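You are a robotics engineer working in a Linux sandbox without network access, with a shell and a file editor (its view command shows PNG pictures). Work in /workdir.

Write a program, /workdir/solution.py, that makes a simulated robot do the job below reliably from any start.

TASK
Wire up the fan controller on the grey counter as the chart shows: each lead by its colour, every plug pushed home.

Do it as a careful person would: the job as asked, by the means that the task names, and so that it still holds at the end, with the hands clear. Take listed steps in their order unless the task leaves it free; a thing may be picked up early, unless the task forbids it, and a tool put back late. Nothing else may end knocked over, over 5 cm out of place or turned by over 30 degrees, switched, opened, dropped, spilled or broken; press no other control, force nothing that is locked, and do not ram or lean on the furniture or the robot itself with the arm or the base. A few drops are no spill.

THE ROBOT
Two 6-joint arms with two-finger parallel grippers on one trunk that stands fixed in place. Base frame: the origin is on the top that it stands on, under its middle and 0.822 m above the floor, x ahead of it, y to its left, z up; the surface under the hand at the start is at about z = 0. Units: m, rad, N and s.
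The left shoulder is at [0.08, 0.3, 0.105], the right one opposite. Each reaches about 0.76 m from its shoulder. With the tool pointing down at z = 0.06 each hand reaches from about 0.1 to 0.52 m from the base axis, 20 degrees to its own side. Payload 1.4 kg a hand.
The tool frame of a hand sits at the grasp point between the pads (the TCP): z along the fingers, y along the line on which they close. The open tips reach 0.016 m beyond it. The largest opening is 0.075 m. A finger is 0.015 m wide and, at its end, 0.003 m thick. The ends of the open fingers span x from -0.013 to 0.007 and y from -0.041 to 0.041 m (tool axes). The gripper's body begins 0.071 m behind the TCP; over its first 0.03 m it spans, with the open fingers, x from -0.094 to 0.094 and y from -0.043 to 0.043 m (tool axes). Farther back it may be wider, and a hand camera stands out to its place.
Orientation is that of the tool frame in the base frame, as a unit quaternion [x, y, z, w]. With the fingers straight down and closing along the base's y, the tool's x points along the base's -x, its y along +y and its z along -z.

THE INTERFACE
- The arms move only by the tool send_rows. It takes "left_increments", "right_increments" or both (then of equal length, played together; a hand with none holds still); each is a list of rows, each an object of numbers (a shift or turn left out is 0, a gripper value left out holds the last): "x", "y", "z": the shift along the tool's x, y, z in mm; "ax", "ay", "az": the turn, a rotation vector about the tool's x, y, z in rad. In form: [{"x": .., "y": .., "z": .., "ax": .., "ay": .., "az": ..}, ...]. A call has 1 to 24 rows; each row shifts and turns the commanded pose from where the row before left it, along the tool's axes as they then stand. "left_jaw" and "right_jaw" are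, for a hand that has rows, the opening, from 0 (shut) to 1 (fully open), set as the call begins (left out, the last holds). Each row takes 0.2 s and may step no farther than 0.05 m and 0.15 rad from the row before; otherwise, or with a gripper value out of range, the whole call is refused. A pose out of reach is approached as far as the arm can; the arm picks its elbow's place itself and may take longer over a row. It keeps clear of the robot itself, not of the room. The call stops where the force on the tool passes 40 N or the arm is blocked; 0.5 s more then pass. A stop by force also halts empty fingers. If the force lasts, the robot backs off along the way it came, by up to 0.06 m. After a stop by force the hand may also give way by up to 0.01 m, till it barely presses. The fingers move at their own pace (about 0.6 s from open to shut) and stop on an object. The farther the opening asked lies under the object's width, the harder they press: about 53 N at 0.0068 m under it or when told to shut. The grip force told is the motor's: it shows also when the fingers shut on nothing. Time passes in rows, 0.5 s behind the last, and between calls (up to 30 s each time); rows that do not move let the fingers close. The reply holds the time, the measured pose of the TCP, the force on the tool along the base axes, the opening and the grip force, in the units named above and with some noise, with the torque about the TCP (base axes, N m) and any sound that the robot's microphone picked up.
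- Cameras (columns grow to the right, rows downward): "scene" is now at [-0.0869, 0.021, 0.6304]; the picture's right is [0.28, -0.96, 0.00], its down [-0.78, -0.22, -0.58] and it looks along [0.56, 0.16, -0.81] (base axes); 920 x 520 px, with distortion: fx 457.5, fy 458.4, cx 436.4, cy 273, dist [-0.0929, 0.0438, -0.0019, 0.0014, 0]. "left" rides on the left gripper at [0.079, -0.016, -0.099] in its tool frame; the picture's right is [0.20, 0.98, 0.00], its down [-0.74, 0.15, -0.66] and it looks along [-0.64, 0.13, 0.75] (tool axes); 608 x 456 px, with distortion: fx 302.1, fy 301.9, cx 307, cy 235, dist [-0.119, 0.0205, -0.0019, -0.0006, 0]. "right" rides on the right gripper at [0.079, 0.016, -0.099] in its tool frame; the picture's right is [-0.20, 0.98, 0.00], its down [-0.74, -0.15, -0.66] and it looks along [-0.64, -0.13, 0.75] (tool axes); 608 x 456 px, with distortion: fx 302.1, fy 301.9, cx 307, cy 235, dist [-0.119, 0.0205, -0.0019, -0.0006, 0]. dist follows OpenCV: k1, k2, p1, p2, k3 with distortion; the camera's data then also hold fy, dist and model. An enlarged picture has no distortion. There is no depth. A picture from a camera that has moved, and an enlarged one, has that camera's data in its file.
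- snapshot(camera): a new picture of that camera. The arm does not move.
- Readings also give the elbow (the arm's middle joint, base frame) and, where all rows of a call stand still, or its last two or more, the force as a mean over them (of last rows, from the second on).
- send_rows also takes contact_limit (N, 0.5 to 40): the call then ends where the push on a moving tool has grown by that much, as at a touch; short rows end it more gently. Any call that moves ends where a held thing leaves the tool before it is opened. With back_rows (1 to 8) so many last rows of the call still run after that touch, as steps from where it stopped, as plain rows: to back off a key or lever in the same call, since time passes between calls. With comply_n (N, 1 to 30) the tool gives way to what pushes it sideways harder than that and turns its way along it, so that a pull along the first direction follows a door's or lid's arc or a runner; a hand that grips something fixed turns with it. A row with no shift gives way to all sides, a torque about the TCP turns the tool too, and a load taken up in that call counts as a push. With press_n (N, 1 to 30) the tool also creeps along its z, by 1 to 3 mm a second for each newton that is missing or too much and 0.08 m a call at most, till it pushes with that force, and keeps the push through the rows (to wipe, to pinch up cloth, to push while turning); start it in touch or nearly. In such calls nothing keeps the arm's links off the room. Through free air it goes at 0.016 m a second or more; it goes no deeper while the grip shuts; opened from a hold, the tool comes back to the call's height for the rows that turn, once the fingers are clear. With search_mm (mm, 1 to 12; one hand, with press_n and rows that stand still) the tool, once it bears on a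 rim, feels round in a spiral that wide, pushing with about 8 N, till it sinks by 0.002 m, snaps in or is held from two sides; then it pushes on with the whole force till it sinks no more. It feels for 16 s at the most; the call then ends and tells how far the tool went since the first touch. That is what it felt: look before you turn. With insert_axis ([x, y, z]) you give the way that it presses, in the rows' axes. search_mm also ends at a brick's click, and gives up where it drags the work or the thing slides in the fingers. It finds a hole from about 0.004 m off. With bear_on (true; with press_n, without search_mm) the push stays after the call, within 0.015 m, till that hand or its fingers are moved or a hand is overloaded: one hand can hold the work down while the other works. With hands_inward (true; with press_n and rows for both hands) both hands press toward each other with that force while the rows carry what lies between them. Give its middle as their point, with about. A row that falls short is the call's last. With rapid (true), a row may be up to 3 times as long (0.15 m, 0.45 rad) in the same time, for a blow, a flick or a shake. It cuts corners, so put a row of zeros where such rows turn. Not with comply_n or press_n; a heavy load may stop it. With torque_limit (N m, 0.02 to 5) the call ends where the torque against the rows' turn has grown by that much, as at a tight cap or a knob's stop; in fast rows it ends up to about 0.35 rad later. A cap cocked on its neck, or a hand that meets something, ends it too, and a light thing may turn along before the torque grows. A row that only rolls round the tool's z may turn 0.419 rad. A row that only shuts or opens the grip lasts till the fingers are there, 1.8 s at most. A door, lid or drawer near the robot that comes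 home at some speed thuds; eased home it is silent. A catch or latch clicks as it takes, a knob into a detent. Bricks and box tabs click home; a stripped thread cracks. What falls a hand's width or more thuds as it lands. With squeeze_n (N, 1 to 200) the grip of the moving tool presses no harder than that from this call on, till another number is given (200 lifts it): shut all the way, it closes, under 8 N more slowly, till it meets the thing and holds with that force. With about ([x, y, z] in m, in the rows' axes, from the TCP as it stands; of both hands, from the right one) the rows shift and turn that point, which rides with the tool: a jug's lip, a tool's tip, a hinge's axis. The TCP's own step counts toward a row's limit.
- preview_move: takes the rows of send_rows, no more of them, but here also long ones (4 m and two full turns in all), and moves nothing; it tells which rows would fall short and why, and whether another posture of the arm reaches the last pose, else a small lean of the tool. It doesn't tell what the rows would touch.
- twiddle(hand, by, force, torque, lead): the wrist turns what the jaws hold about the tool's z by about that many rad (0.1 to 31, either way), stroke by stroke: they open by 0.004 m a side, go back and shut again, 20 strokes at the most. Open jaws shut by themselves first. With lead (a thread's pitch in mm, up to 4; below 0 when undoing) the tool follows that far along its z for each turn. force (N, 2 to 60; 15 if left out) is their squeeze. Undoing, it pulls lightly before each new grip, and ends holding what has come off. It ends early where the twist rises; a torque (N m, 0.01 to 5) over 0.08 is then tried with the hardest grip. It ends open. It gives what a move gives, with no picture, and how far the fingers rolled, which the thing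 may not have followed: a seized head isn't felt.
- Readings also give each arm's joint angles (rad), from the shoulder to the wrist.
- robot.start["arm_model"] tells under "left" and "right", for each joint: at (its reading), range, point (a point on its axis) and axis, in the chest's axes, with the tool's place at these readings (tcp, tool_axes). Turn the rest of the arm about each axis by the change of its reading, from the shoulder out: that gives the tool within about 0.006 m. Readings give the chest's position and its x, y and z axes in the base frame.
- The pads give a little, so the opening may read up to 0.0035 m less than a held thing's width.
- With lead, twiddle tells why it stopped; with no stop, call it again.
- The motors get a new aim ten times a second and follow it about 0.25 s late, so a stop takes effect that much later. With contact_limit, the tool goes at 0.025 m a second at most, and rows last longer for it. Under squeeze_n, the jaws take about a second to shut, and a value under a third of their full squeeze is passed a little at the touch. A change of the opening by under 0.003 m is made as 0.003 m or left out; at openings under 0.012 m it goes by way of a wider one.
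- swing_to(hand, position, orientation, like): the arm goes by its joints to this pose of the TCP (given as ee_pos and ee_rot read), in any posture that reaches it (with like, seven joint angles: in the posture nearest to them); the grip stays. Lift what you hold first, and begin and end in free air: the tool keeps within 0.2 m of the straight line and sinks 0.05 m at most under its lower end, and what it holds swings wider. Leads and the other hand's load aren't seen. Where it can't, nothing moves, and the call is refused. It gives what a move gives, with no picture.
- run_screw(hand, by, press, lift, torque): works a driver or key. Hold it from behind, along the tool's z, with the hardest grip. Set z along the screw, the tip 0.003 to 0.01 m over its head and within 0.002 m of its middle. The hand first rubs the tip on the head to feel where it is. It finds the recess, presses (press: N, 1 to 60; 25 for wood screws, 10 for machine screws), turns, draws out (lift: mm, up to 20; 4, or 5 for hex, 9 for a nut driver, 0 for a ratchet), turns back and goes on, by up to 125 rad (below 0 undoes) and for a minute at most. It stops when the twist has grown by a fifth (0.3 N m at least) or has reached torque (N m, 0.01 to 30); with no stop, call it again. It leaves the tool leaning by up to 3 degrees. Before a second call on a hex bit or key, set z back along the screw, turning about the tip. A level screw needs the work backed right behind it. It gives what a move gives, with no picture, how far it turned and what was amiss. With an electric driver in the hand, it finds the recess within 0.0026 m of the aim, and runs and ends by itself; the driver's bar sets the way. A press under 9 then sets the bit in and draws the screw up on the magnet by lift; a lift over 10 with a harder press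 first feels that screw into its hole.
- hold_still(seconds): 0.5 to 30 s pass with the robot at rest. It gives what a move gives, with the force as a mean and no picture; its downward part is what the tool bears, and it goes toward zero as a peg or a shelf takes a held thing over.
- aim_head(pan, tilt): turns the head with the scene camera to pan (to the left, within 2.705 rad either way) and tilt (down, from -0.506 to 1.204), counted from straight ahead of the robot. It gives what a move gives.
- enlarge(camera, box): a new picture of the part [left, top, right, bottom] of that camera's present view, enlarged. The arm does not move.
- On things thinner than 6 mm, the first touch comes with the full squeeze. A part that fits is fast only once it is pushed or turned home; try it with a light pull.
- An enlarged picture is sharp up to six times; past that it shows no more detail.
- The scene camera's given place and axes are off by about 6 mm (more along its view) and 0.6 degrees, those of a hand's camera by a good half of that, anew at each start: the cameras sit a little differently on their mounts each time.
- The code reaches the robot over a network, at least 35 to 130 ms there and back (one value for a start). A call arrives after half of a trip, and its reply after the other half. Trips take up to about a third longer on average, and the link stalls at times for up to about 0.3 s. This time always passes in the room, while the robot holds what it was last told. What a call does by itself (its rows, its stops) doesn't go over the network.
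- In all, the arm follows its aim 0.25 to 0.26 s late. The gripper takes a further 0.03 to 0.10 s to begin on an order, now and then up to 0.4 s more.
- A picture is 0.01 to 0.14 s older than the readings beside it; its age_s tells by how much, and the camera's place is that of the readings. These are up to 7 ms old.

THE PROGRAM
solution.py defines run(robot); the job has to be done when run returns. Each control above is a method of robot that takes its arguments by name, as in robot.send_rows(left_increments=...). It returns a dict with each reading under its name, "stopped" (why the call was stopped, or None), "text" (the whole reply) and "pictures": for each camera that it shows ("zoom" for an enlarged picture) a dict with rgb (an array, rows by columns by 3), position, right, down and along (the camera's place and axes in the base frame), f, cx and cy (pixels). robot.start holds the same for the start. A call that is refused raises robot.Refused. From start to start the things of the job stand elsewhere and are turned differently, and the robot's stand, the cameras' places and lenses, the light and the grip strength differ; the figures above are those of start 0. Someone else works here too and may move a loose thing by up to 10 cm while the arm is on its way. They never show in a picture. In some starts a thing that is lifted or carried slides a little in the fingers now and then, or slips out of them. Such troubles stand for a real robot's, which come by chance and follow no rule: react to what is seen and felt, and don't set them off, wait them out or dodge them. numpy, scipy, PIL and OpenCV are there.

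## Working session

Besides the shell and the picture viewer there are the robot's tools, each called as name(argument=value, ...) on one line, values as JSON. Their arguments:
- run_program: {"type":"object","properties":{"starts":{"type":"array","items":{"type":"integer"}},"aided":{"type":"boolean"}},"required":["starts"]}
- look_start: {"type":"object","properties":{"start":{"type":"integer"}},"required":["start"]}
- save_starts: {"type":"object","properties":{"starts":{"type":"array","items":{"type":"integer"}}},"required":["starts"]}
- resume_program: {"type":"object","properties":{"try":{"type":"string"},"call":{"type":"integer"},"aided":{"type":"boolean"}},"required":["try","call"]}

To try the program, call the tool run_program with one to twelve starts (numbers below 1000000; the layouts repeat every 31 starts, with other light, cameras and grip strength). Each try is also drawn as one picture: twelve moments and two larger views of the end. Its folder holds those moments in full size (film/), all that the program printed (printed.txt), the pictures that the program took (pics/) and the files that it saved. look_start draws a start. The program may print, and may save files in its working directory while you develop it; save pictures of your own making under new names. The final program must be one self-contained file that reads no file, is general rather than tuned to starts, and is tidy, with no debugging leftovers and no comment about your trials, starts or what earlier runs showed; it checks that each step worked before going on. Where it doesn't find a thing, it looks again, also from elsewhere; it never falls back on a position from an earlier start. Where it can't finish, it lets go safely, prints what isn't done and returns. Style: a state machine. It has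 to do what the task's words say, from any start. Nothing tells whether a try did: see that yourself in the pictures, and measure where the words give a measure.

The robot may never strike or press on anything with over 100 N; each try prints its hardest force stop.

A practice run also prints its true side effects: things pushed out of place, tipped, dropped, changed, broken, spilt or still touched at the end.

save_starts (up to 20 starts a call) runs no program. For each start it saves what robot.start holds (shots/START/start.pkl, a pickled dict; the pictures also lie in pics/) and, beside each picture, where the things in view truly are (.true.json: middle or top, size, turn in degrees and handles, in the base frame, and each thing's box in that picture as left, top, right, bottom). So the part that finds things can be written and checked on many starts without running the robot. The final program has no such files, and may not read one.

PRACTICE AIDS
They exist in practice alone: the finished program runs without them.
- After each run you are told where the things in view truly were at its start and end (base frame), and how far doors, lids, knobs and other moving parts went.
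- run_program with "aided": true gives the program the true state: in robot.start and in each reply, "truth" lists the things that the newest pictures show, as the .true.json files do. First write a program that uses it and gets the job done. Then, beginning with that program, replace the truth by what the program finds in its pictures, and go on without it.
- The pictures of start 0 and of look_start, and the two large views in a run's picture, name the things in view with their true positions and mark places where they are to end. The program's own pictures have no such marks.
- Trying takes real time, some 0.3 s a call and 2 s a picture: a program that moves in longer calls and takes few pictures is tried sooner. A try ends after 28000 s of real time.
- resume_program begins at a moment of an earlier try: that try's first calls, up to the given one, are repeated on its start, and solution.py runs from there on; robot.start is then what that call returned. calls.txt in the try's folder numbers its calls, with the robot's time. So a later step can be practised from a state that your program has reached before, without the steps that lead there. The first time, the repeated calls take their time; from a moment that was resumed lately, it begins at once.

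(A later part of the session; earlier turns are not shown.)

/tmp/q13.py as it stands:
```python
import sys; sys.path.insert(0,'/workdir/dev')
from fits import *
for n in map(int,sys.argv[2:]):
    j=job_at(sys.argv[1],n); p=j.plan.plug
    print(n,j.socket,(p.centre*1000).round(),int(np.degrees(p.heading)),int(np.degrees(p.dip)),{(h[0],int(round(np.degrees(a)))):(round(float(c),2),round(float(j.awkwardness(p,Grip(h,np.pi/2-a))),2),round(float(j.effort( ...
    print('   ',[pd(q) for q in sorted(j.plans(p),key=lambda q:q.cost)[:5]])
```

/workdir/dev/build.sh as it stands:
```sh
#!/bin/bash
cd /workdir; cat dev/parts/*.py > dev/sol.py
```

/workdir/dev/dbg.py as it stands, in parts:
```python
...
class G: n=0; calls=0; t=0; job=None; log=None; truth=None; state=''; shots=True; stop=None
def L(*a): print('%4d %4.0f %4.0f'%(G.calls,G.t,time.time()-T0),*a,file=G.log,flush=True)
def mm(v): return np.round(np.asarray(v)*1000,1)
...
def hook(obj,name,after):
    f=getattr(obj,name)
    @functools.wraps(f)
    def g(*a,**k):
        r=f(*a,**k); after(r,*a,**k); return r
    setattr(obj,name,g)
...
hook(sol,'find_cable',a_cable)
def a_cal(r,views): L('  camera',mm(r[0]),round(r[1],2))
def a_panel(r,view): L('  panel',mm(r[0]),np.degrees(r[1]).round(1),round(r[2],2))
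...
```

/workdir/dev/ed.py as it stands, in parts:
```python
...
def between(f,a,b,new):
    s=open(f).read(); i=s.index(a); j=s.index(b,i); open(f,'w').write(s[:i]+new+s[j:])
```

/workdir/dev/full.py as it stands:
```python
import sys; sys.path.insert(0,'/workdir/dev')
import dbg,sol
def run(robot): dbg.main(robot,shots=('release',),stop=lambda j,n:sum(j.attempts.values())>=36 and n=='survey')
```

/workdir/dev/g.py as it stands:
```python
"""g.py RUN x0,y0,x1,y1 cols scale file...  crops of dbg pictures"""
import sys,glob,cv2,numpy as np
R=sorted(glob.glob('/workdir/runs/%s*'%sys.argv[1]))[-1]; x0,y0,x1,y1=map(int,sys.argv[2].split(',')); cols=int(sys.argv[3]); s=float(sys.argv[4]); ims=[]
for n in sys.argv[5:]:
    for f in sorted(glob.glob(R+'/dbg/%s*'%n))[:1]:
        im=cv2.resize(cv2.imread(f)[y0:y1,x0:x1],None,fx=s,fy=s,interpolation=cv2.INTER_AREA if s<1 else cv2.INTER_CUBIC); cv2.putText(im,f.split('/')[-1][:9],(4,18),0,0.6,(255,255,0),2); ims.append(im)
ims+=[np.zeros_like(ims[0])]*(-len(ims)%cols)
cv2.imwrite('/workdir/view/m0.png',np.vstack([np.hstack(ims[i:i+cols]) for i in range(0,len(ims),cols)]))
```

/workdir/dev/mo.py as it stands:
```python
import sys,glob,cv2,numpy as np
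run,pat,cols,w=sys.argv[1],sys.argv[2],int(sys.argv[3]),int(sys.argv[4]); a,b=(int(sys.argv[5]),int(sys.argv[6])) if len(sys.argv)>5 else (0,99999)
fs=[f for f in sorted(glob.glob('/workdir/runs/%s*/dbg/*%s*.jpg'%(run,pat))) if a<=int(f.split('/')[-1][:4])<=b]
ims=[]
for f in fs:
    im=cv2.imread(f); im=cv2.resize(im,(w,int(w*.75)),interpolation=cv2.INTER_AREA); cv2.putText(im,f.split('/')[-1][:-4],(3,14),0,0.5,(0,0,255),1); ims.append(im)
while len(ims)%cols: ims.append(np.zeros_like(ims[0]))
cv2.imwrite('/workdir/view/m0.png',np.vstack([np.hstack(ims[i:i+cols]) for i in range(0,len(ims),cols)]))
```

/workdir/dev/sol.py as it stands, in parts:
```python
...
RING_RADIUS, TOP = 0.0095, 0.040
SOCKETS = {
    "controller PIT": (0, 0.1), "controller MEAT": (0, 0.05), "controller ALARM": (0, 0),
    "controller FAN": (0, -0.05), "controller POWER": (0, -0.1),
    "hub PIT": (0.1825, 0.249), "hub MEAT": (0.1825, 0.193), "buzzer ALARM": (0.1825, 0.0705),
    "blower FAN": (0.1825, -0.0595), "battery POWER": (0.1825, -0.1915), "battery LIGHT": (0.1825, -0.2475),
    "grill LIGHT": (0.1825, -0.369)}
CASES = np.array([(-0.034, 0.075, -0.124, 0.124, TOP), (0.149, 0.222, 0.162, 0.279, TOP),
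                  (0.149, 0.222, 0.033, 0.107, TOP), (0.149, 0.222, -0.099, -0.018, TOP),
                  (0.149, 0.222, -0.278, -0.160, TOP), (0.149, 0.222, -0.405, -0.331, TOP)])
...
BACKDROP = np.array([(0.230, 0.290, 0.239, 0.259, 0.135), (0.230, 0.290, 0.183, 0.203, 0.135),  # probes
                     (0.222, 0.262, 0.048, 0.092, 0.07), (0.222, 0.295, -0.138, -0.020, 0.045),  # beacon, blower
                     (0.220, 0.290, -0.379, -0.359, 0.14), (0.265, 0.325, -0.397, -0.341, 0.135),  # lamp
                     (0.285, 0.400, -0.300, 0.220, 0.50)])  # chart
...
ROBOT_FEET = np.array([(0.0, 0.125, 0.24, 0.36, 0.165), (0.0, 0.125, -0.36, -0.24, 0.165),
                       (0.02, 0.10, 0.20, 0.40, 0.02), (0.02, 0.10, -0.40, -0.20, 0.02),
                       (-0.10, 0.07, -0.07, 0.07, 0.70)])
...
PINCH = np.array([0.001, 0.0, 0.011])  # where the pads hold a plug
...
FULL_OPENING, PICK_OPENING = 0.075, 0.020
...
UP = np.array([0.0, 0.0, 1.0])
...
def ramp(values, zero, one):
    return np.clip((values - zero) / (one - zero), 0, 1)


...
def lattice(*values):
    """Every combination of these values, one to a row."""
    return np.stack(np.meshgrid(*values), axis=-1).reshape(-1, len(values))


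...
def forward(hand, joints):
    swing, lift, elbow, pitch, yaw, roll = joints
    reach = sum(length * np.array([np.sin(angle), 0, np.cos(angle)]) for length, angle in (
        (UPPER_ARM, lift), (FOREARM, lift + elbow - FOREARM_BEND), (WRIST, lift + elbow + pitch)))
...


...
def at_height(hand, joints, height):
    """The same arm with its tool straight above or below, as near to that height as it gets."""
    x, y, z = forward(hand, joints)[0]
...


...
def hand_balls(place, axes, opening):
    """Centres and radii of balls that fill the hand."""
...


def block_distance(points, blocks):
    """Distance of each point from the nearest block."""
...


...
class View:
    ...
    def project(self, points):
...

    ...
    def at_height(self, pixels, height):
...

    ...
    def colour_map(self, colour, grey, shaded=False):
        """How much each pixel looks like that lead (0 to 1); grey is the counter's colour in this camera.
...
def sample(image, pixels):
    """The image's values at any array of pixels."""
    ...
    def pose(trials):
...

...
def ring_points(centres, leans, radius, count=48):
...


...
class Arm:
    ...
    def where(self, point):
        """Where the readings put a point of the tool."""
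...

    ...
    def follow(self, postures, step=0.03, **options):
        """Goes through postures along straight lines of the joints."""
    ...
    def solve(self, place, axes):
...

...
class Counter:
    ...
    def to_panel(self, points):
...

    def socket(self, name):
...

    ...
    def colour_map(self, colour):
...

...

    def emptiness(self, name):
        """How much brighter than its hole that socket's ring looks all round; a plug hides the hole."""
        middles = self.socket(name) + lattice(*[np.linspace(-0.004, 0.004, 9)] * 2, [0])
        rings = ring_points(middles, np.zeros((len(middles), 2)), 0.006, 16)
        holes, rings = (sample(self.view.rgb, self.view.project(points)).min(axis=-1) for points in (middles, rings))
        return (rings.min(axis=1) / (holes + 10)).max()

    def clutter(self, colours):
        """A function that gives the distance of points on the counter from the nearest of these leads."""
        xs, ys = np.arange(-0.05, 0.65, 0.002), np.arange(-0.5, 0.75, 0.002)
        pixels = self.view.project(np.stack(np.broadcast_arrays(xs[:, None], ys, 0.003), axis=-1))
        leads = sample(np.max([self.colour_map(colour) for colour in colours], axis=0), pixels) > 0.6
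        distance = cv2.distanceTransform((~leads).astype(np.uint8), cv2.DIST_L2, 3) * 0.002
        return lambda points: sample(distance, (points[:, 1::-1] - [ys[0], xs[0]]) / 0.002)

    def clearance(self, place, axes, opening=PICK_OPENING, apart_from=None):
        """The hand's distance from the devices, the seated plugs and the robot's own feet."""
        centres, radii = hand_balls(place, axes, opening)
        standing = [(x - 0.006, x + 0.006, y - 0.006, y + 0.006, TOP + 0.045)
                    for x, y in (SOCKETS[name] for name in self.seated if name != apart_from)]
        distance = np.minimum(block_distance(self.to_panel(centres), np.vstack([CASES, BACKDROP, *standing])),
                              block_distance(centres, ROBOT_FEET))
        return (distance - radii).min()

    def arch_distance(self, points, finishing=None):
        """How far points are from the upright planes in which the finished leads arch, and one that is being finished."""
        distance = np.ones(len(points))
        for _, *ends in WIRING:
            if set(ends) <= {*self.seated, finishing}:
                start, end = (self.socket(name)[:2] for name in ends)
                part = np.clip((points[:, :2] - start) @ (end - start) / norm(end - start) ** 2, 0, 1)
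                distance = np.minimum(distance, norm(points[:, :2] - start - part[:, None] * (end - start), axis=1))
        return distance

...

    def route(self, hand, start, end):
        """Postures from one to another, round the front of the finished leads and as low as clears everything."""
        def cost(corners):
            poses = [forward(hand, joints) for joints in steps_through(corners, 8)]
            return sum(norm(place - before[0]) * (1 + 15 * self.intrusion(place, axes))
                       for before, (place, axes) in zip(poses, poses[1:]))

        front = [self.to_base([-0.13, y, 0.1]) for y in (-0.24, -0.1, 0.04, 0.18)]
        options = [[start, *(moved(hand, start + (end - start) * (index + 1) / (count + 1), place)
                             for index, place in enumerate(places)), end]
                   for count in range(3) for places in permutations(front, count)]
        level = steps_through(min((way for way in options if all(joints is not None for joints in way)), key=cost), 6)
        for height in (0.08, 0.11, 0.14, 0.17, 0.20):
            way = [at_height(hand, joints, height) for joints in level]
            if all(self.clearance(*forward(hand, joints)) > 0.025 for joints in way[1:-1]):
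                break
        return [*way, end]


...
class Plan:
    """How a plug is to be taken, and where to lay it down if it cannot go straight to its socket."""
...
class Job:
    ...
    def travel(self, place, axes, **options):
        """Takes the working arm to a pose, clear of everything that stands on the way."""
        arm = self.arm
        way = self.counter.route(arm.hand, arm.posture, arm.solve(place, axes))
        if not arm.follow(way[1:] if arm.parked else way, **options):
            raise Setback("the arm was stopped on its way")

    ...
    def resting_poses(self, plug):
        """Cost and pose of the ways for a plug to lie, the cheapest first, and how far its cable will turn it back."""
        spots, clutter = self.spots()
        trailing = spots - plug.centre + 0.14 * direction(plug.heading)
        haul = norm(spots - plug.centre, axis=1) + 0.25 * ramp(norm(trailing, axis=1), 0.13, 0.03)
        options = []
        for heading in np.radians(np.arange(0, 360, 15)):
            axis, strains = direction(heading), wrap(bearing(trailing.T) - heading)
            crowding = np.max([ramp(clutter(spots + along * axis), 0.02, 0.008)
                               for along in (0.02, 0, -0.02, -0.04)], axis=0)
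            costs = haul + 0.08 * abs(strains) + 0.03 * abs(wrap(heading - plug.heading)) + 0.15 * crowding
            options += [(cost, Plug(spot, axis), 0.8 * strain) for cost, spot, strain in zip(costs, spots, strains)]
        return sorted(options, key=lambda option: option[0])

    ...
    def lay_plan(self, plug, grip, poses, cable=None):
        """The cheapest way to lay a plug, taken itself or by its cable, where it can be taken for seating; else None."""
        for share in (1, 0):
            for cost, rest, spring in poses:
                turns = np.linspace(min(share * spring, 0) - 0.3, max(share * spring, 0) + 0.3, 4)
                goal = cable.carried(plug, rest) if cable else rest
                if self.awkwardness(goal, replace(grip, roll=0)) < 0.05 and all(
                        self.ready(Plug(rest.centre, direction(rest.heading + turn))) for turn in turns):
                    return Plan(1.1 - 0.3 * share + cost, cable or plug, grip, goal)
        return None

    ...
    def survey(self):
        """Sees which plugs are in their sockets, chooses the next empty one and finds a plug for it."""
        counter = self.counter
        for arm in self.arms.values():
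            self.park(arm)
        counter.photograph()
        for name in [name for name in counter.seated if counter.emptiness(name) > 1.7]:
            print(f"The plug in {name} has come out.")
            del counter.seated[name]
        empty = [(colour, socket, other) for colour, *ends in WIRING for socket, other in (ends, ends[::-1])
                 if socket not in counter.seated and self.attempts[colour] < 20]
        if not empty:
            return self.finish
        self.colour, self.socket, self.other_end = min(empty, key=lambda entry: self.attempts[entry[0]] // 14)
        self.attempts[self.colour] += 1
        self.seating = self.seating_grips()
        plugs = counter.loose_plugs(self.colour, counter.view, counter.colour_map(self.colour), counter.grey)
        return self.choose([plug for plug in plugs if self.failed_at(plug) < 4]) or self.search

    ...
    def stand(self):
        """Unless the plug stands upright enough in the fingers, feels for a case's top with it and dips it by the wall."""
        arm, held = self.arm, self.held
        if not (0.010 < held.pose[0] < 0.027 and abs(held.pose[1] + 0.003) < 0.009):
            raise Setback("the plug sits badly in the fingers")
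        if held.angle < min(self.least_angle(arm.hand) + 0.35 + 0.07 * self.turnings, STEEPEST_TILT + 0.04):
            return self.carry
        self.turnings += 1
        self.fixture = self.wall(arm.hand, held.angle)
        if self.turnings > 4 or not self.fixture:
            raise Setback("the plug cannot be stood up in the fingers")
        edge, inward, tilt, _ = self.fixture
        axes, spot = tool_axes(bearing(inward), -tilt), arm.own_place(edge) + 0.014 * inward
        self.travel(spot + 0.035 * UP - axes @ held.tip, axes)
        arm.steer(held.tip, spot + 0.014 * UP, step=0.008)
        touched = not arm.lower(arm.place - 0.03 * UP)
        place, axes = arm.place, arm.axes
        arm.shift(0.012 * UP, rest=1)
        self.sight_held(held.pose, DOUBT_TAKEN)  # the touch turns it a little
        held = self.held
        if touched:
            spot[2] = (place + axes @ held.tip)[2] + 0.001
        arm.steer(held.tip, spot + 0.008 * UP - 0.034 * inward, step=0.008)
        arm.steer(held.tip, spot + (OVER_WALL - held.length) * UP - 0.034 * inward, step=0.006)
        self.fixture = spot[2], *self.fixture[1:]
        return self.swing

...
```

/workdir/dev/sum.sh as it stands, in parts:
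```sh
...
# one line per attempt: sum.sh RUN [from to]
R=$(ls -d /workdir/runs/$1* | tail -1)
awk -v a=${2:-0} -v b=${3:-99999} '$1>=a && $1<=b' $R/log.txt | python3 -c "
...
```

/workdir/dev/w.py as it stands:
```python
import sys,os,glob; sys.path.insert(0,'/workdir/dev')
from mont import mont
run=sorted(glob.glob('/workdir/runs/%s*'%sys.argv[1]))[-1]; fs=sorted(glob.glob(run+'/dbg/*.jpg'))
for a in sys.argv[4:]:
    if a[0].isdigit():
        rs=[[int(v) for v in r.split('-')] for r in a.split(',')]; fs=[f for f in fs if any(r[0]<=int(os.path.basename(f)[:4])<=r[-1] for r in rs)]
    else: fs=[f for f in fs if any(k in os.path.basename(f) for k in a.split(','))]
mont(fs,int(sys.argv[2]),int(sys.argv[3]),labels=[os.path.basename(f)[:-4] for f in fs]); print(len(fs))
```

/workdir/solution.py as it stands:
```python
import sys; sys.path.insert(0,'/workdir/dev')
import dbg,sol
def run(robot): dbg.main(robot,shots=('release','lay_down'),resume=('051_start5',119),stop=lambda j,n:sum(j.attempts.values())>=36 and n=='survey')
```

```bash
cd /workdir && grep -n "apart_from" dev/parts/*.py | cut -c1-120; cat > /tmp/e3.py <<'E'
import sys; sys.path.insert(0,'dev'); from ed import *
between(W,"    def emptiness(self, name):","    def clutter(",'''    def looks_empty(self, name):
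        """Whether a socket that had its plug shows its dark hole in its bright ring again, with no plug over it."""
        middles = self.socket(name) + lattice(*[np.linspace(-0.004, 0.004, 9)] * 2, [0])
        rings = ring_points(middles, np.zeros((len(middles), 2)), 0.006, 16)
        holes, rings = (sample(self.view.rgb, self.view.project(points)) for points in (middles, rings))
        body = self.view.project(self.socket(name) + lattice([0], [-0.002, 0.002], np.linspace(0.01, 0.025, 6)))
        return ((rings.min(axis=(1, 2)) / (holes.max(axis=1) + 10)).max() > 1.55
                and sample(self.colour_map(self.seated[name]), body).mean() < 0.4)

''')
sub(J,"if counter.emptiness(name) > 1.7]","if counter.looks_empty(name)]")
between(W,"    def clearance(","    def arch_distance(",'''    def clearance(self, place, axes, opening=PICK_OPENING, tip=PINCH):
        """The distance of the hand, and of the tip of what it holds, from devices, seated plugs and the robot's feet."""
        centres, radii = hand_balls(place, axes, opening)
        centres, radii = np.vstack([centres, place + axes @ tip]), np.append(radii, 0.002)
        standing = [(x - 0.006, x + 0.006, y - 0.006, y + 0.006, TOP + 0.045) for x, y in map(SOCKETS.get, self.seated)]
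        distance = np.minimum(block_distance(self.to_panel(centres), np.vstack([CASES, BACKDROP, *standing])),
                              block_distance(centres, ROBOT_FEET))
        return (distance - radii).min()

''')
sub(W,"def route(self, hand, start, end):","def route(self, hand, start, end, tip):")
between(W,"        for height in (0.08, 0.11,","        return [*way, end]",'''        lowest = min(forward(hand, joints)[0][2] for joints in (start, end))
        for height in np.linspace(max(lowest, 0.08), 0.2, 6):
            way = [at_height(hand, joints, height) for joints in level]
            if all(self.clearance(*forward(hand, joints), tip=tip) > 0.025 for joints in way[1:-1]):
                break
''')
sub(J,"arm.solve(place, axes))\n        if not arm.follow(way","arm.solve(place, axes), self.held.tip if self.held else PINCH)\n        if not arm.follow(way")
sub(J,"0.010 < held.pose[0] < 0.027","0.010 < held.pose[0] < 0.0295")
sub(J,'''        options = []
        for heading in np.radians(np.arange(0, 360, 15)):''','''        haul += sum(0.15 * ramp(norm(spots - centre, axis=1), 0.09, 0.03) for centre, _ in self.failures)
        options = []
        for heading in np.radians(np.arange(0, 360, 15)):''')
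sub(J,"for share in (1, 0):","for share in (1, 0.6, 0):")
sub(J,"Plan(1.1 - 0.3 * share + cost,","Plan(1.3 - 0.5 * share + cost,")
sub(D,"def a_cal(","""def a_steer(r,arm,point,*a,**k):
    if G.state=='swing': L('  lead',mm((arm.told[0]+arm.told[1]@point-arm.where(point))@np.column_stack([G.job.fixture[1],UP])))
hook(Arm,'steer',a_steer)
def a_cal(""")
E
python /tmp/e3.py && sh dev/build.sh && python /tmp/q13.py 052_start5 867 959 990 1023 | grep -v buzzer; cp dev/full.py solution.py; sed -i 's/>=36/>=45/' dev/full.py solution.py
```

```text
dev/parts/40_world.py:158:    def clearance(self, place, axes, opening=PICK_OPENING, apart_from=None):
dev/parts/40_world.py:162:                    for x, y in (SOCKETS[name] for name in self.seated if name != apart_from)]
    ['1.19 left t0 r0 f1 ([325, 325], -105)']
    ['1.36 left t0 r0 f1 ([225, 150], -149)']
    ['1.77 left t14 r0 f1 ([225, 150], -149)', '1.86 left t0 r0 f0 ([232, 171], -107)']
    ['1.37 left t0 r0 f1 ([225, 175], -149)']
```

run_program(starts=[1,2,4,7,10,18])

```text
start 1: the program ran to its end; ended at 2425 s after 1690 calls; force stops 5, the hardest at 53 N; side effects: none; picture: runs/053_start1/film.png
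truly, at the start (base frame, m): yellow lead middle [0.324, 0.489, 0.002]; yellow plug middle [0.358, 0.359, 0.006], turned -156.0 degrees; yellow plug middle [0.398, 0.377, 0.006], turned 24.0 degrees; green lead middle [0.182, -0.105, 0.002]; green plug middle [0.132, 0.019, 0.006], turned -167.0 degrees; green plug middle [0.175, 0.028, 0.006], turned 12.0 degrees; white lead middle [0.356, -0.216, 0.002]; white plug middle [0.406, -0.092, 0.006], turned 149.0 degrees; white plug middle [0.444, -0.115, 0.006], turned -31.0 degrees; blue lead middle [0.198, 0.488, 0.002]; blue plug middle [0.229, 0.36, 0.006], turned -176.0 degrees; red lead middle [0.262, 0.132, 0.002]; red plug middle [0.219, 0.01, 0.006], turned 164.0 degrees; red plug middle [0.262, -0.001, 0.006], turned 163.0 degrees; orange lead middle [0.276, -0.212, 0.002]; orange plug middle [0.293, -0.082, 0.006], turned 163.0 degrees
truly, at the end (base frame, m): yellow lead middle [0.465, 0.288, 0.074]; yellow plug middle [0.519, 0.378, 0.052], turned 166.0 degrees; yellow plug middle [0.337, 0.229, 0.052], turned 108.0 degrees; green lead middle [0.345, 0.259, 0.052]; green plug middle [0.293, 0.361, 0.01], turned 111.0 degrees; green plug middle [0.337, 0.181, 0.053], turned 3.0 degrees; white lead middle [0.418, 0.216, 0.065]; white plug middle [0.337, 0.13, 0.052], turned -13.0 degrees; white plug middle [0.519, 0.2, 0.052], turned 109.0 degrees; blue lead middle [0.461, 0.086, 0.06]; blue plug middle [0.519, 0.07, 0.054], turned 119.0 degrees; blue plug middle [0.337, 0.08, 0.055], turned 151.0 degrees; red lead middle [0.401, 0.113, 0.047]; red plug middle [0.337, 0.03, 0.054], turned 155.0 degrees; red plug middle [0.476, 0.013, 0.006], turned -16.0 degrees; orange lead middle [0.282, -0.214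, 0.003]
red lead, controller POWER: the plug has left the fingers
red lead, battery POWER: the hand cannot get to the lead
red lead, battery POWER: the hand cannot get to the lead
red lead, battery POWER: the fingers missed the cable
red lead, battery POWER: the place is out of reach
red lead, battery POWER: the hand cannot get to the lead
red lead, battery POWER: the place is out of reach
red lead, battery POWER: the place is out of reach
red lead, battery POWER: the place is out of reach
red lead, battery POWER: the place is out of reach
red lead, battery POWER: the place is out of reach
red lead, battery POWER: the place is out of reach
red lead, battery POWER: the place is out of reach
white lead, controller ALARM: the place is out of reach
yellow lead, hub PIT: the arm was stopped on its way
yellow lead, hub PIT: the arm was stopped on its way
The plug in hub MEAT has come out.
green lead, hub MEAT: the hand cannot get to the lead
green lead, hub MEAT: the plug is not where it was
green lead, hub MEAT: the plug is not where it was
green lead, hub MEAT: the plug cannot be stood up in the fingers
green lead, hub MEAT: the plug has left the fingers
green lead, hub MEAT: the plug cannot be stood up in the fingers
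green lead, hub MEAT: the place is out of reach
green lead, hub MEAT: the plug has left the fingers
yellow lead, hub PIT: the plug is not where it was
yellow lead, hub PIT: the plug is not where it was
yellow lead, hub PIT: the arm was stopped on its way
dev stop
calls 1690 time 2424.8

start 2: the program ran to its end; ended at 2311 s after 1576 calls; force stops 0; side effects: none; picture: runs/053_start2/film.png
truly, at the start (base frame, m): yellow lead middle [0.354, 0.481, 0.002]; yellow plug middle [0.385, 0.352, 0.006], turned -157.0 degrees; yellow plug middle [0.425, 0.369, 0.006], turned 23.0 degrees; green lead middle [0.23, -0.13, 0.002]; green plug middle [0.227, 0.003, 0.006], turned 172.0 degrees; green plug middle [0.27, -0.003, 0.006], turned -8.0 degrees; white lead middle [0.375, -0.201, 0.004]; white plug middle [0.401, -0.07, 0.006], turned -37.0 degrees; white plug middle [0.441, -0.085, 0.006], turned -17.0 degrees; blue lead middle [0.204, 0.493, 0.002]; blue plug middle [0.192, 0.363, 0.006], turned -176.0 degrees; blue plug middle [0.236, 0.366, 0.006], turned -176.0 degrees; red lead middle [0.229, 0.216, 0.002]; red plug middle [0.178, 0.095, 0.006], turned 166.0 degrees; red plug middle [0.22, 0.085, 0.006], turned 131.0 degrees; orange lead middle [0.384, -0.181, 0.004]
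truly, at the end (base frame, m): yellow lead middle [0.443, 0.402, 0.07]; yellow plug middle [0.337, 0.28, 0.052], turned -140.0 degrees; yellow plug middle [0.519, 0.428, 0.052], turned -154.0 degrees; green lead middle [0.423, 0.323, 0.058]; green plug middle [0.337, 0.23, 0.052], turned -39.0 degrees; green plug middle [0.519, 0.372, 0.052], turned -25.0 degrees; white lead middle [0.411, 0.147, 0.088]; white plug middle [0.519, 0.25, 0.053], turned 22.0 degrees; white plug middle [0.337, 0.18, 0.053], turned -44.0 degrees; blue lead middle [0.46, 0.14, 0.058]; blue plug middle [0.338, 0.129, 0.055], turned 172.0 degrees; blue plug middle [0.519, 0.12, 0.054], turned -55.0 degrees; red lead middle [0.466, 0.038, 0.057]; red plug middle [0.519, -0.012, 0.054], turned 56.0 degrees; red plug middle [0.338, 0.08, 0.055], turned 160.0 degrees; orange lead middle [0.298, -0.092, 0.037]
Not done: no plug is home in battery LIGHT, grill LIGHT
calls 1576 time 2310.0

start 4: the program ran to its end; ended at 2448 s after 1776 calls; force stops 3, the hardest at 58 N; side effects: none; picture: runs/053_start4/film.png
truly, at the start (base frame, m): yellow lead middle [0.448, 0.578, 0.002]; yellow plug middle [0.375, 0.466, 0.006], turned 156.0 degrees; yellow plug middle [0.415, 0.448, 0.006], turned -24.0 degrees; green lead middle [0.13, -0.005, 0.002]; green plug middle [0.117, 0.128, 0.006], turned 176.0 degrees; green plug middle [0.161, 0.125, 0.006], turned -4.0 degrees; white lead middle [0.416, -0.151, 0.002]; white plug middle [0.402, -0.019, 0.006], turned 177.0 degrees; white plug middle [0.446, -0.021, 0.006], turned -3.0 degrees; blue lead middle [0.185, 0.512, 0.002]; blue plug middle [0.157, 0.383, 0.006], turned 177.0 degrees; blue plug middle [0.201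, 0.382, 0.006], turned 177.0 degrees; red lead middle [0.269, 0.232, 0.002]; red plug middle [0.221, 0.114, 0.006], turned 159.0 degrees; red plug middle [0.262, 0.099, 0.006], turned 158.0 degrees; orange lead middle [0.336, -0.144, 0.002]
truly, at the end (base frame, m): yellow lead middle [0.218, 0.383, 0.04]; yellow plug middle [0.337, 0.33, 0.052], turned -163.0 degrees; yellow plug middle [0.235, 0.457, 0.006], turned -97.0 degrees; green lead middle [0.462, 0.318, 0.075]; green plug middle [0.52, 0.422, 0.052], turned 160.0 degrees; green plug middle [0.337, 0.28, 0.052], turned -27.0 degrees; white lead middle [0.485, 0.224, 0.083]; white plug middle [0.337, 0.23, 0.052], turned 7.0 degrees; white plug middle [0.52, 0.3, 0.052], turned 109.0 degrees; blue lead middle [0.471, 0.187, 0.059]; blue plug middle [0.519, 0.17, 0.054], turned 172.0 degrees; blue plug middle [0.337, 0.18, 0.054], turned 154.0 degrees; red lead middle [0.465, 0.086, 0.06]; red plug middle [0.338, 0.13, 0.054], turned 168.0 degrees; red plug middle [0.52, 0.038, 0.054], turned 103.0 degrees; orange lead middle [0.382, -0.164, 0.004]
red lead, controller POWER: the plug has left the fingers
white lead, buzzer ALARM: the fingers do not get down round the plug
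yellow lead, hub PIT: the plug is not where it was
yellow lead, hub PIT: the plug is not where it was
yellow lead, hub PIT: the fingers missed the cable
yellow lead, hub PIT: the fingers missed the cable
yellow lead, hub PIT: the fingers missed the cable
yellow lead, hub PIT: the plug is not where it was
yellow lead, hub PIT: the fingers do not get down round the plug
yellow lead, hub PIT: the fingers missed the cable
yellow lead, hub PIT: the hand cannot get to the lead
yellow lead, hub PIT: the hand cannot get to the lead
yellow lead, hub PIT: the hand cannot get to the lead
dev stop
calls 1776 time 2448.0

start 7: the program ran to its end; ended at 2279 s after 1756 calls; force stops 0; side effects: none; picture: runs/053_start7/film.png
truly, at the start (base frame, m): yellow lead middle [0.427, 0.486, 0.002]; yellow plug middle [0.412, 0.354, 0.006], turned -177.0 degrees; yellow plug middle [0.456, 0.356, 0.006], turned 3.0 degrees; green lead middle [0.192, -0.169, 0.002]; green plug middle [0.232, -0.042, 0.006], turned 153.0 degrees; green plug middle [0.271, -0.062, 0.006], turned -27.0 degrees; white lead middle [0.421, -0.191, 0.002]; white plug middle [0.394, -0.06, 0.006], turned -178.0 degrees; white plug middle [0.438, -0.058, 0.006], turned 2.0 degrees; blue lead middle [0.203, 0.485, 0.002]; blue plug middle [0.247, 0.362, 0.006], turned -151.0 degrees; blue plug middle [0.286, 0.383, 0.006], turned -151.0 degrees; red lead middle [0.262, 0.164, 0.002]; red plug middle [0.229, 0.04, 0.006], turned 169.0 degrees; red plug middle [0.273, 0.032, 0.006], turned 167.0 degrees; orange lead middle [0.356, -0.254, 0.002]
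truly, at the end (base frame, m): yellow lead middle [0.437, 0.345, 0.058]; yellow plug middle [0.337, 0.23, 0.052], turned -143.0 degrees; yellow plug middle [0.519, 0.378, 0.052], turned -156.0 degrees; green lead middle [0.425, 0.26, 0.057]; green plug middle [0.337, 0.18, 0.052], turned -44.0 degrees; green plug middle [0.52, 0.322, 0.052], turned -62.0 degrees; white lead middle [0.451, 0.165, 0.067]; white plug middle [0.337, 0.13, 0.052], turned -97.0 degrees; white plug middle [0.52, 0.2, 0.052], turned -32.0 degrees; blue lead middle [0.465, 0.087, 0.057]; blue plug middle [0.519, 0.07, 0.054], turned 122.0 degrees; blue plug middle [0.337, 0.08, 0.054], turned 162.0 degrees; red lead middle [0.472, 0.045, 0.083]; red plug middle [0.337, 0.03, 0.054], turned -155.0 degrees; red plug middle [0.52, -0.062, 0.054], turned -176.0 degrees; orange lead middle [0.497, -0.195, 0.046]
red lead, controller POWER: the plug has left the fingers
white lead, controller ALARM: the plug has left the fingers
orange lead, battery LIGHT: the plug has left the fingers
orange lead, battery LIGHT: the plug is not where it was
orange lead, grill LIGHT: the plug has left the fingers
orange lead, grill LIGHT: the plug has left the fingers
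orange lead, grill LIGHT: the plug has left the fingers
orange lead, grill LIGHT: the plug has left the fingers
All twelve plugs are home.
calls 1756 time 2278.9

start 10: the program ran to its end; ended at 2946 s after 2022 calls; force stops 0; side effects: none; picture: runs/053_start10/film.png
truly, at the start (base frame, m): yellow lead middle [0.403, 0.587, 0.002]; yellow plug middle [0.375, 0.457, 0.006], turned 178.0 degrees; yellow plug middle [0.419, 0.455, 0.006], turned -3.0 degrees; green lead middle [0.131, 0.005, 0.002]; green plug middle [0.105, 0.136, 0.006], turned -178.0 degrees; green plug middle [0.149, 0.137, 0.006], turned 2.0 degrees; white lead middle [0.391, -0.131, 0.003]; white plug middle [0.399, -0.003, 0.006], turned 168.0 degrees; white plug middle [0.442, -0.003, 0.006], turned 167.0 degrees; blue lead middle [0.21, 0.478, 0.002]; red lead middle [0.259, 0.198, 0.002]; red plug middle [0.211, 0.076, 0.006], turned 168.0 degrees; red plug middle [0.254, 0.067, 0.006], turned 133.0 degrees; orange lead middle [0.331, -0.121, 0.003]; orange plug middle [0.306, 0.009, 0.006], turned 1.0 degrees; orange plug middle [0.35, 0.007, 0.006], turned -1.0 degrees
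truly, at the end (base frame, m): yellow lead middle [0.434, 0.444, 0.062]; yellow plug middle [0.337, 0.33, 0.052], turned -157.0 degrees; yellow plug middle [0.519, 0.478, 0.052], turned -151.0 degrees; green lead middle [0.461, 0.298, 0.07]; green plug middle [0.337, 0.28, 0.055], turned 40.0 degrees; green plug middle [0.52, 0.422, 0.052], turned -18.0 degrees; white lead middle [0.406, 0.216, 0.091]; white plug middle [0.337, 0.23, 0.052], turned 107.0 degrees; white plug middle [0.52, 0.3, 0.052], turned -112.0 degrees; blue lead middle [0.439, 0.114, 0.061]; blue plug middle [0.52, 0.17, 0.054], turned 84.0 degrees; blue plug middle [0.338, 0.18, 0.054], turned 177.0 degrees; red lead middle [0.404, 0.088, 0.058]; red plug middle [0.52, 0.038, 0.054], turned -122.0 degrees; orange lead middle [0.177, -0.295, 0.004]; orange plug middle [0.099, -0.146, 0.007], turned 73.0 degrees
red lead, controller POWER: the fingers do not get down round the plug
red lead, controller POWER: the plug has left the fingers
blue lead, blower FAN: the plug has left the fingers
white lead, controller ALARM: the plug has left the fingers
white lead, controller ALARM: the plug is not where it was
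white lead, controller ALARM: the hand cannot get to the lead
white lead, controller ALARM: the hand cannot get to the lead
white lead, controller ALARM: the hand cannot get to the lead
white lead, controller ALARM: the fingers do not get down round the plug
white lead, buzzer ALARM: the plug has left the fingers
white lead, buzzer ALARM: the plug has left the fingers
green lead, controller MEAT: the plug has left the fingers
dev stop
calls 2022 time 2945.4

start 18: the program ran to its end; ended at 1955 s after 1468 calls; force stops 3, the hardest at 51 N; side effects: none; picture: runs/053_start18/film.png
truly, at the start (base frame, m): yellow lead middle [0.411, 0.47, 0.002]; yellow plug middle [0.364, 0.345, 0.006], turned 169.0 degrees; yellow plug middle [0.407, 0.336, 0.006], turned -11.0 degrees; green lead middle [0.143, -0.227, 0.002]; green plug middle [0.122, -0.095, 0.006], turned 180.0 degrees; green plug middle [0.166, -0.095, 0.006], turned -1.0 degrees; white lead middle [0.407, -0.205, 0.002]; white plug middle [0.36, -0.091, 0.006], turned -150.0 degrees; white plug middle [0.398, -0.069, 0.006], turned 30.0 degrees; blue lead middle [0.254, 0.467, 0.002]; blue plug middle [0.218, 0.341, 0.006], turned 17.0 degrees; blue plug middle [0.261, 0.336, 0.006], turned 173.0 degrees; red lead middle [0.195, 0.25, 0.002]; red plug middle [0.176, 0.149, 0.006], turned 146.0 degrees; red plug middle [0.213, 0.126, 0.006], turned -32.0 degrees; orange lead middle [0.245, -0.117, 0.002]
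truly, at the end (base frame, m): yellow lead middle [0.406, 0.307, 0.059]; yellow plug middle [0.47, 0.378, 0.052], turned 116.0 degrees; yellow plug middle [0.287, 0.23, 0.052], turned -173.0 degrees; green lead middle [0.422, 0.226, 0.073]; green plug middle [0.47, 0.322, 0.052], turned 30.0 degrees; green plug middle [0.287, 0.18, 0.052], turned -59.0 degrees; white lead middle [0.418, 0.137, 0.082]; white plug middle [0.469, 0.2, 0.052], turned -171.0 degrees; white plug middle [0.287, 0.13, 0.052], turned -44.0 degrees; blue lead middle [0.42, 0.083, 0.061]; blue plug middle [0.469, 0.07, 0.054], turned 130.0 degrees; blue plug middle [0.287, 0.08, 0.054], turned 129.0 degrees; red lead middle [0.411, 0.009, 0.066]; red plug middle [0.47, -0.062, 0.054], turned -128.0 degrees; red plug middle [0.287, 0.03, 0.054], turned -161.0 degrees; orange lead middle [0.515, -0.135, 0.054]
red lead, controller POWER: the arm was stopped on its way
red lead, controller POWER: the plug has left the fingers
red lead, battery POWER: the plug has left the fingers
blue lead, blower FAN: the fingers do not get down round the plug
yellow lead, controller PIT: the plug is not where it was
yellow lead, controller PIT: the plug is not where it was
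yellow lead, controller PIT: the fingers do not get down round the plug
yellow lead, hub PIT: the hand cannot get to the lead
yellow lead, hub PIT: the plug is not where it was
yellow lead, hub PIT: the hand cannot get to the lead
yellow lead, hub PIT: the fingers do not get down round the plug
yellow lead, hub PIT: the plug is not where it was
orange lead, battery LIGHT: the plug is not where it was
All twelve plugs are home.
calls 1468 time 1954.7
```

```bash
cd /workdir; cp -r dev/parts dev/parts_053; for s in 1 2 4; do echo "--- $s"; sh dev/sum.sh 053_start$s | cut -c1-135; done 2>&1 | head -150; ls -d runs/053*
```

```text
--- 1

20 red con.POW L (176,157) c0.73 t13 !arm was stopped on its way
28 red con.POW L (176,157) c0.73 t13 22/-3/77 !plug has left fingers
78 red con.POW L (172,70) c0.41 t13 20/-3/82 24/-7/29 c w OK
162 red bat.POW R (269,-27) c0.32 t32 19/-6/60 !plug has left fingers
209 red bat.POW R (402,14) c1.00 t-29 ->(325,-75)@-120
243 red bat.POW R (321,-68) c0.48 t2 20/-1/88 22/-4/25 c OK
318 blu con.FAN L (261,345) c0.32 t32 20/-5/58 25/-9/18 c OK
387 blu blo.FAN L (218,330) c0.36 t23 !fingers do not get down round pl
419 blu blo.FAN L (218,330) c0.81 t13 21/-3/78 22/-2/21 c OK
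495 whi con.ALA R (362,-83) c1.10 t14 ->(150,75)@135
527 whi con.ALA L (405,-54) c0.44 t32 23/-3/51 26/-5/22 c OK
601 whi buz.ALA R (194,132) c0.85 t29 F ->(150,150)@180
632 whi buz.ALA L (152,154) c0.71 t2 21/0/71 18/3/29 c OK
706 gre con.MEA L (167,-89) c0.48 t2 20/-1/89 22/-5/33 c OK
780 gre hub.MEA L (173,10) c0.61 t2 18/1/71 18/-4/35 19/-6/33 c w OK
894 yel con.PIT L (406,347) c1.12 t-14 ->(350,350)@-120
924 yel con.PIT L (361,353) c0.75 t23 !plug is not where it was
933 yel con.PIT L (360,352) c1.22 t13 !plug is not where it was
942 yel con.PIT L (360,352) c1.77 t2 !fingers do not get down round pl
972 yel con.PIT L (365,354) c1.50 t-14 F ->(275,325)@-90
1004 yel con.PIT L (278,328) c0.32 t32
1006 yel con.PIT L (307,332) c0.32 t32 19/-8/58 23/-8/19 c OK
1076 yel hub.PIT L (330,291) c2.30 t0 F ->(277,9)@4 TUG [stop1080] !hand cannot get to lead
1087 yel hub.PIT L (244,266) c1.12 t13 r14
1089 yel hub.PIT L (244,266) c1.49 t2 r14 !plug is not where it was
1108 yel hub.PIT L (260,280) c1.92 t2 r14
1111 yel hub.PIT L (260,280) c1.81 t-5 r14 [stop1117] [stop1124] !hand cannot get to lead
1131 yel hub.PIT L (244,268) c2.34 t13 r14
1133 yel hub.PIT L (244,268) c1.79 t-8 !fingers do not get down round pl
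1164 yel hub.PIT L (252,284) c1.98 t2 r14 !plug is not where it was
1174 yel hub.PIT L (280,286) c2.04 t-14 F ->(298,360)@2 TUG
1202 yel hub.PIT L (289,377) c0.57 t2
1205 yel hub.PIT L (289,377) c0.49 t2 21/3/80 16/2/30 c OK
1277 ora bat.LIG R (207,16) c0.95 t32 !plug is not where it was
1287 ora bat.LIG L (193,8) c1.92 t0 ->(100,-125)@180
1323 ora bat.LIG R (105,-128) c0.32 t32 20/-5/60 22/-9/30 c OK
1393 ora gri.LIG R (322,-97) c0.41 t13 20/-2/79 22/-7/24 c OK
--- 2

20 red con.POW L (225,84) c0.41 t13 21/-3/77 25/-7/33 c OK
89 red bat.POW L (156,51) c0.37 t32 20/-6/58 22/-6/33 c OK
173 blu con.FAN L (201,363) c0.32 t32 20/-6/57 23/-7/19 c OK
242 blu blo.FAN L (260,334) c0.41 t13 19/-5/77 24/-7/28 c OK
314 whi con.ALA R (403,-74) c0.99 t-29 F ->(300,0)@105
344 whi con.ALA L (308,-17) c0.49 t2 21/-2/89 22/-4/31 c OK
426 whi buz.ALA R (339,-58) c1.01 t-29 ->(175,-25)@-135
471 whi buz.ALA L (185,-24) c0.37 t32 20/-3/50 21/-4/18 c OK
557 gre con.MEA L (230,2) c0.48 t2 20/-1/89 20/-6/34 c OK
631 gre hub.MEA L (315,-3) c1.08 t0 F ->(175,25)@-149
666 gre hub.MEA L (171,-1) c0.32 t32 21/-5/58 24/-6/20 c OK
743 yel con.PIT L (394,351) c0.32 t32 21/-6/57 24/-7/20 c OK
813 yel hub.PIT L (474,354) c0.44 t32
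815 yel hub.PIT L (390,400) c2.06 t-14 ->(272,5)@2 TUG
847 yel hub.PIT L (347,330) c0.51 t32 20/-4/58 24/-8/20 c OK
923 ora bat.LIG R (276,132) c1.39 t-29 ->(250,-350)@-105
958 ora bat.LIG R (258,-302) c0.97 t0 ->(375,-325)@-75
990 ora bat.LIG R (375,-315) c1.05 t0 ->(450,-250)@-59
1023 ora bat.LIG R (451,-250) c1.14 t0 ->(425,-150)@-45
1058 ora bat.LIG R (431,-151) c0.81 t0 ->(425,-150)@-45
1093 ora bat.LIG R (432,-150) c1.11 t0 F ->(425,-150)@-45
1125 ora bat.LIG R (429,-153) c1.61 t14 ->(450,-250)@-59
1158 ora bat.LIG R (451,-247) c1.41 t0 F ->(400,-350)@-75
1191 ora bat.LIG R (403,-321) c1.25 t0 ->(200,0)@135
1222 ora bat.LIG R (176,-29) c1.26 t0 ->(300,-350)@-90
1254 ora bat.LIG R (307,-334) c1.12 t0 ->(300,-75)@119
1286 ora bat.LIG L (303,-74) c0.84 t-14 ->(325,-75)@105
1319 ora bat.LIG L (325,-79) c0.92 t-14 ->(275,0)@119
1351 ora bat.LIG R (281,-5) c1.07 t-29 F ->(100,-125)@165
1384 ora bat.LIG R (111,-120) c1.13 t0 ->(300,-225)@-59
1416 ora bat.LIG R (298,-220) c1.23 t14 F ->(225,-350)@-105
1448 ora bat.LIG R (233,-313) c1.09 t0 ->(225,-100)@135
1479 ora bat.LIG L (228,-98) c0.93 t-14 ->(200,-150)@135
1511 ora bat.LIG L (204,-153) c0.87 t-14 ->(175,-175)@135
1545 ora bat.LIG R (172,-176) c0.89 t29 ->(150,-200)@150
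--- 4

20 red con.POW L (225,110) c0.36 t23 19/-3/70 !plug has left fingers
70 red con.POW L (356,66) c0.41 t-13 19/-1/68 20/-6/31 c OK
139 red bat.POW L (253,75) c0.80 t2 17/2/78 17/-4/35 c w OK
232 blu con.FAN L (206,376) c0.32 t32 19/-4/56 24/-8/11 c OK
305 blu blo.FAN L (182,364) c0.83 t23 17/-7/61 23/-10/23 c OK
392 whi con.ALA R (410,-25) c0.97 t-29 F ->(275,25)@119
431 whi con.ALA L (401,-1) c0.55 t2
437 whi con.ALA R (401,-1) c0.96 t-29 F ->(300,50)@90
469 whi con.ALA L (303,50) c0.45 t13
472 whi con.ALA L (303,50) c0.52 t2 24/-2/88 25/-3/31 c w OK
555 whi buz.ALA L (252,113) c0.52 t-24
558 whi buz.ALA L (252,113) c0.89 t29 F ->(225,50)@-135
593 whi buz.ALA L (238,41) c0.53 t2 [stop606] !fingers do not get down round pl
620 whi buz.ALA L (236,48) c1.10 t14 F ->(250,-25)@-135
652 whi buz.ALA L (254,-29) c0.41 t23 20/-4/68 23/-5/18 c w OK
738 gre con.MEA L (165,118) c0.36 t23 21/-5/64 24/-9/30 c OK
812 gre hub.MEA L (187,196) c0.36 t23 18/-5/66 20/-5/40 c w OK
903 yel con.PIT L (379,461) c0.48 t2 17/-2/88 22/-7/20 c OK
973 yel hub.PIT L (407,425) c1.74 t-29 F ->(325,400)@-59 !plug is not where it was
984 yel hub.PIT L (410,425) c1.90 t-29 ->(350,500)@150 !plug is not where it was
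993 yel hub.PIT L (428,395) c2.14 t0 F ->(302,6)@1 TUG !fingers missed cable
1010 yel hub.PIT L (358,449) c2.41 t-14 F ->(259,7)@8 TUG
1041 search
1046 yel hub.PIT L (358,396) c2.06 t-14 F ->(215,5)@5 TUG !fingers missed cable
1064 search
1069 yel hub.PIT L (373,398) c2.06 t-14 F ->(239,2)@7 TUG !fingers missed cable
1086 search
1091 yel hub.PIT L (426,363) c2.11 t0 F ->(225,450)@119 !plug is not where it was
1102 yel hub.PIT L (302,381) c2.38 t-14 F ->(275,500)@150 !fingers do not get down round pl
1127 search
1132 yel hub.PIT L (380,378) c2.02 t-14 F ->(232,3)@1 TUG !fingers missed cable
1146 search
1151 yel hub.PIT L (379,378) c2.47 t0 F ->(257,5)@3 TUG [stop1156] !hand cannot get to lead
1163 search
1168 yel hub.PIT L (430,365) c2.55 t0 F ->(250,475)@119 [stop1173] !hand cannot get to lead
1180 search
1185 yel hub.PIT L (274,357) c2.95 t-14 ->(304,4)@2 TUG
1216 yel hub.PIT L (401,506) c1.16 t0 F ->(300,500)@-30
1248 ora bat.LIG R (362,-18) c0.91 t-29 F ->(275,-25)@119
1281 ora bat.LIG L (280,-28) c0.84 t0 ->(250,-25)@119
1314 ora bat.LIG L (257,-28) c0.89 t0 ->(200,0)@135
1346 ora bat.LIG L (206,-1) c0.95 t0 ->(200,-25)@135
1378 ora bat.LIG L (202,-27) c1.03 t0 ->(200,-50)@135
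1410 ora bat.LIG L (201,-51) c1.03 t0 ->(200,-75)@135
1441 ora bat.LIG L (200,-75) c0.95 t0 ->(100,-150)@165
1472 ora bat.LIG R (100,-146) c0.83 t29 ->(100,-125)@165
1502 ora bat.LIG R (107,-124) c1.09 t14 ->(250,-300)@-90
1533 ora bat.LIG R (245,-300) c0.84 t0 ->(275,-300)@-90
1565 ora bat.LIG R (278,-302) c0.90 t0 ->(300,-350)@-90
1596 ora bat.LIG R (304,-351) c0.89 t0 ->(325,-350)@-90
1628 ora bat.LIG R (331,-353) c0.93 t0 ->(375,-325)@-75
1662 ora bat.LIG R (378,-328) c0.87 t0 ->(400,-325)@-75
1696 yel hub.PIT L (308,500) c0.32 t32 !hand cannot get to lead
1716 yel hub.PIT L (313,502) c1.20 t0 F ->(250,450)@-45
1746 yel hub.PIT L (261,452) c0.96 t23 r-14
1748 yel hub.PIT L (261,452) c1.21 t0 F ->(225,450)@-59
runs/053_start1
runs/053_start10
runs/053_start18
runs/053_start2
runs/053_start4
runs/053_start7
```

```bash
cd /workdir && grep -n "runs/" dev/*.sh dev/w.py dev/mo.py dev/g.py dev/fits.py dev/dbg.py | cut -c1-90; sed -i 's#runs/\$1\*#runs/$1#' dev/*.sh; sed -i "s#runs/%s\*#runs/%s#g" dev/w.py dev/mo.py dev/g.py dev/fits.py dev/dbg.py /tmp/q*.py; python /tmp/q13.py 053_start4 1314 1346 1533; python /tmp/q13.py 053_start2 1058;  for s in 1 2 4 7 10 18; do grep -B400 "left the fingers" runs/053_start$s/log.txt | grep -E "==|left the tool|left the fingers" | grep -B1 -E "left the tool" | grep -E "==" | awk -v s=$s '{printf "%s:%s:%s ", s,$1,$5}'; done
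```

```text
dev/l.sh:3:R=$(ls -d /workdir/runs/$1* | tail -1)
dev/p.sh:3:R=$(ls -d /workdir/runs/$1* | tail -1)
dev/s.sh:3:R=$(ls -d /workdir/runs/$1* | tail -1)
dev/sum.sh:3:R=$(ls -d /workdir/runs/$1* | tail -1)
dev/w.py:3:run=sorted(glob.glob('/workdir/runs/%s*'%sys.argv[1]))[-1]; fs=sorted(glob.glob
dev/mo.py:3:fs=[f for f in sorted(glob.glob('/workdir/runs/%s*/dbg/*%s*.jpg'%(run,pat))) i
dev/g.py:3:R=sorted(glob.glob('/workdir/runs/%s*'%sys.argv[1]))[-1]; x0,y0,x1,y1=map(int,s
dev/fits.py:5:    f=glob.glob('/workdir/runs/%s*/fits/%04d_%s.pkl'%(run,n,tag))[0]; return
dev/fits.py:15:    d=sorted(glob.glob('/workdir/runs/%s*'%run))[-1]
dev/fits.py:22:    d=Un(open(glob.glob('/workdir/runs/%s*/st/%d.pkl'%(run,n))[0],'rb')).lo
dev/dbg.py:102:        run,n=resume; import glob; d=pickle.load(open(glob.glob('/workdir/r
1314 battery LIGHT [257. -28.   7.] 120 0 {('r', 35): (0.2, 0.0, 0.0), ('r', 46): (0.26, 0.0, 0.0)}
    ['0.89 left t0 r0 f0 ([200, 0], 135)', '0.89 right t0 r0 f0 ([200, 0], 135)', '0.89 right t0 r0 f1 ([200, 0], 135)']
1346 battery LIGHT [206.  -1.   7.] 128 0 {('r', 35): (0.2, 0.0, 0.0), ('r', 46): (0.26, 0.0, 0.0)}
    ['0.95 left t0 r0 f0 ([200, -25], 135)', '0.95 right t0 r0 f0 ([200, -25], 135)', '0.95 right t0 r0 f1 ([200, -25], 135)']
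1533 battery LIGHT [ 245. -299.    7.] -102 0 {('r', 35): (0.2, inf, inf), ('r', 46): (0.26, 0.0, 0.0)}
    ['0.84 right t0 r0 f0 ([275, -300], -90)', '0.84 right t-14 r0 f1 ([275, -300], -90)']
1058 battery LIGHT [ 431. -151.    6.] -44 0 {('r', 35): (0.2, 0.0, 0.0), ('r', 46): (0.26, 0.0, 0.0)}
    ['0.81 right t0 r0 f0 ([425, -150], -45)', '0.81 right t0 r0 f1 ([425, -150], -45)', '1.97 left t-29 r-14 f1 ([400, -150], -45)']
1:45:swing 1:1209:swing 1:1399:swing 4:48:swing 7:47:swing 7:455:swing 7:1158:swing 7:1349:swing 7:1507:swing 7:1583:swing 7:1661:swing 10:82:swing 10:379:swing 10:534:swing 10:886:swing 10:966:swing 10:1012:swing 18:56:swing 18:189:swing 
```

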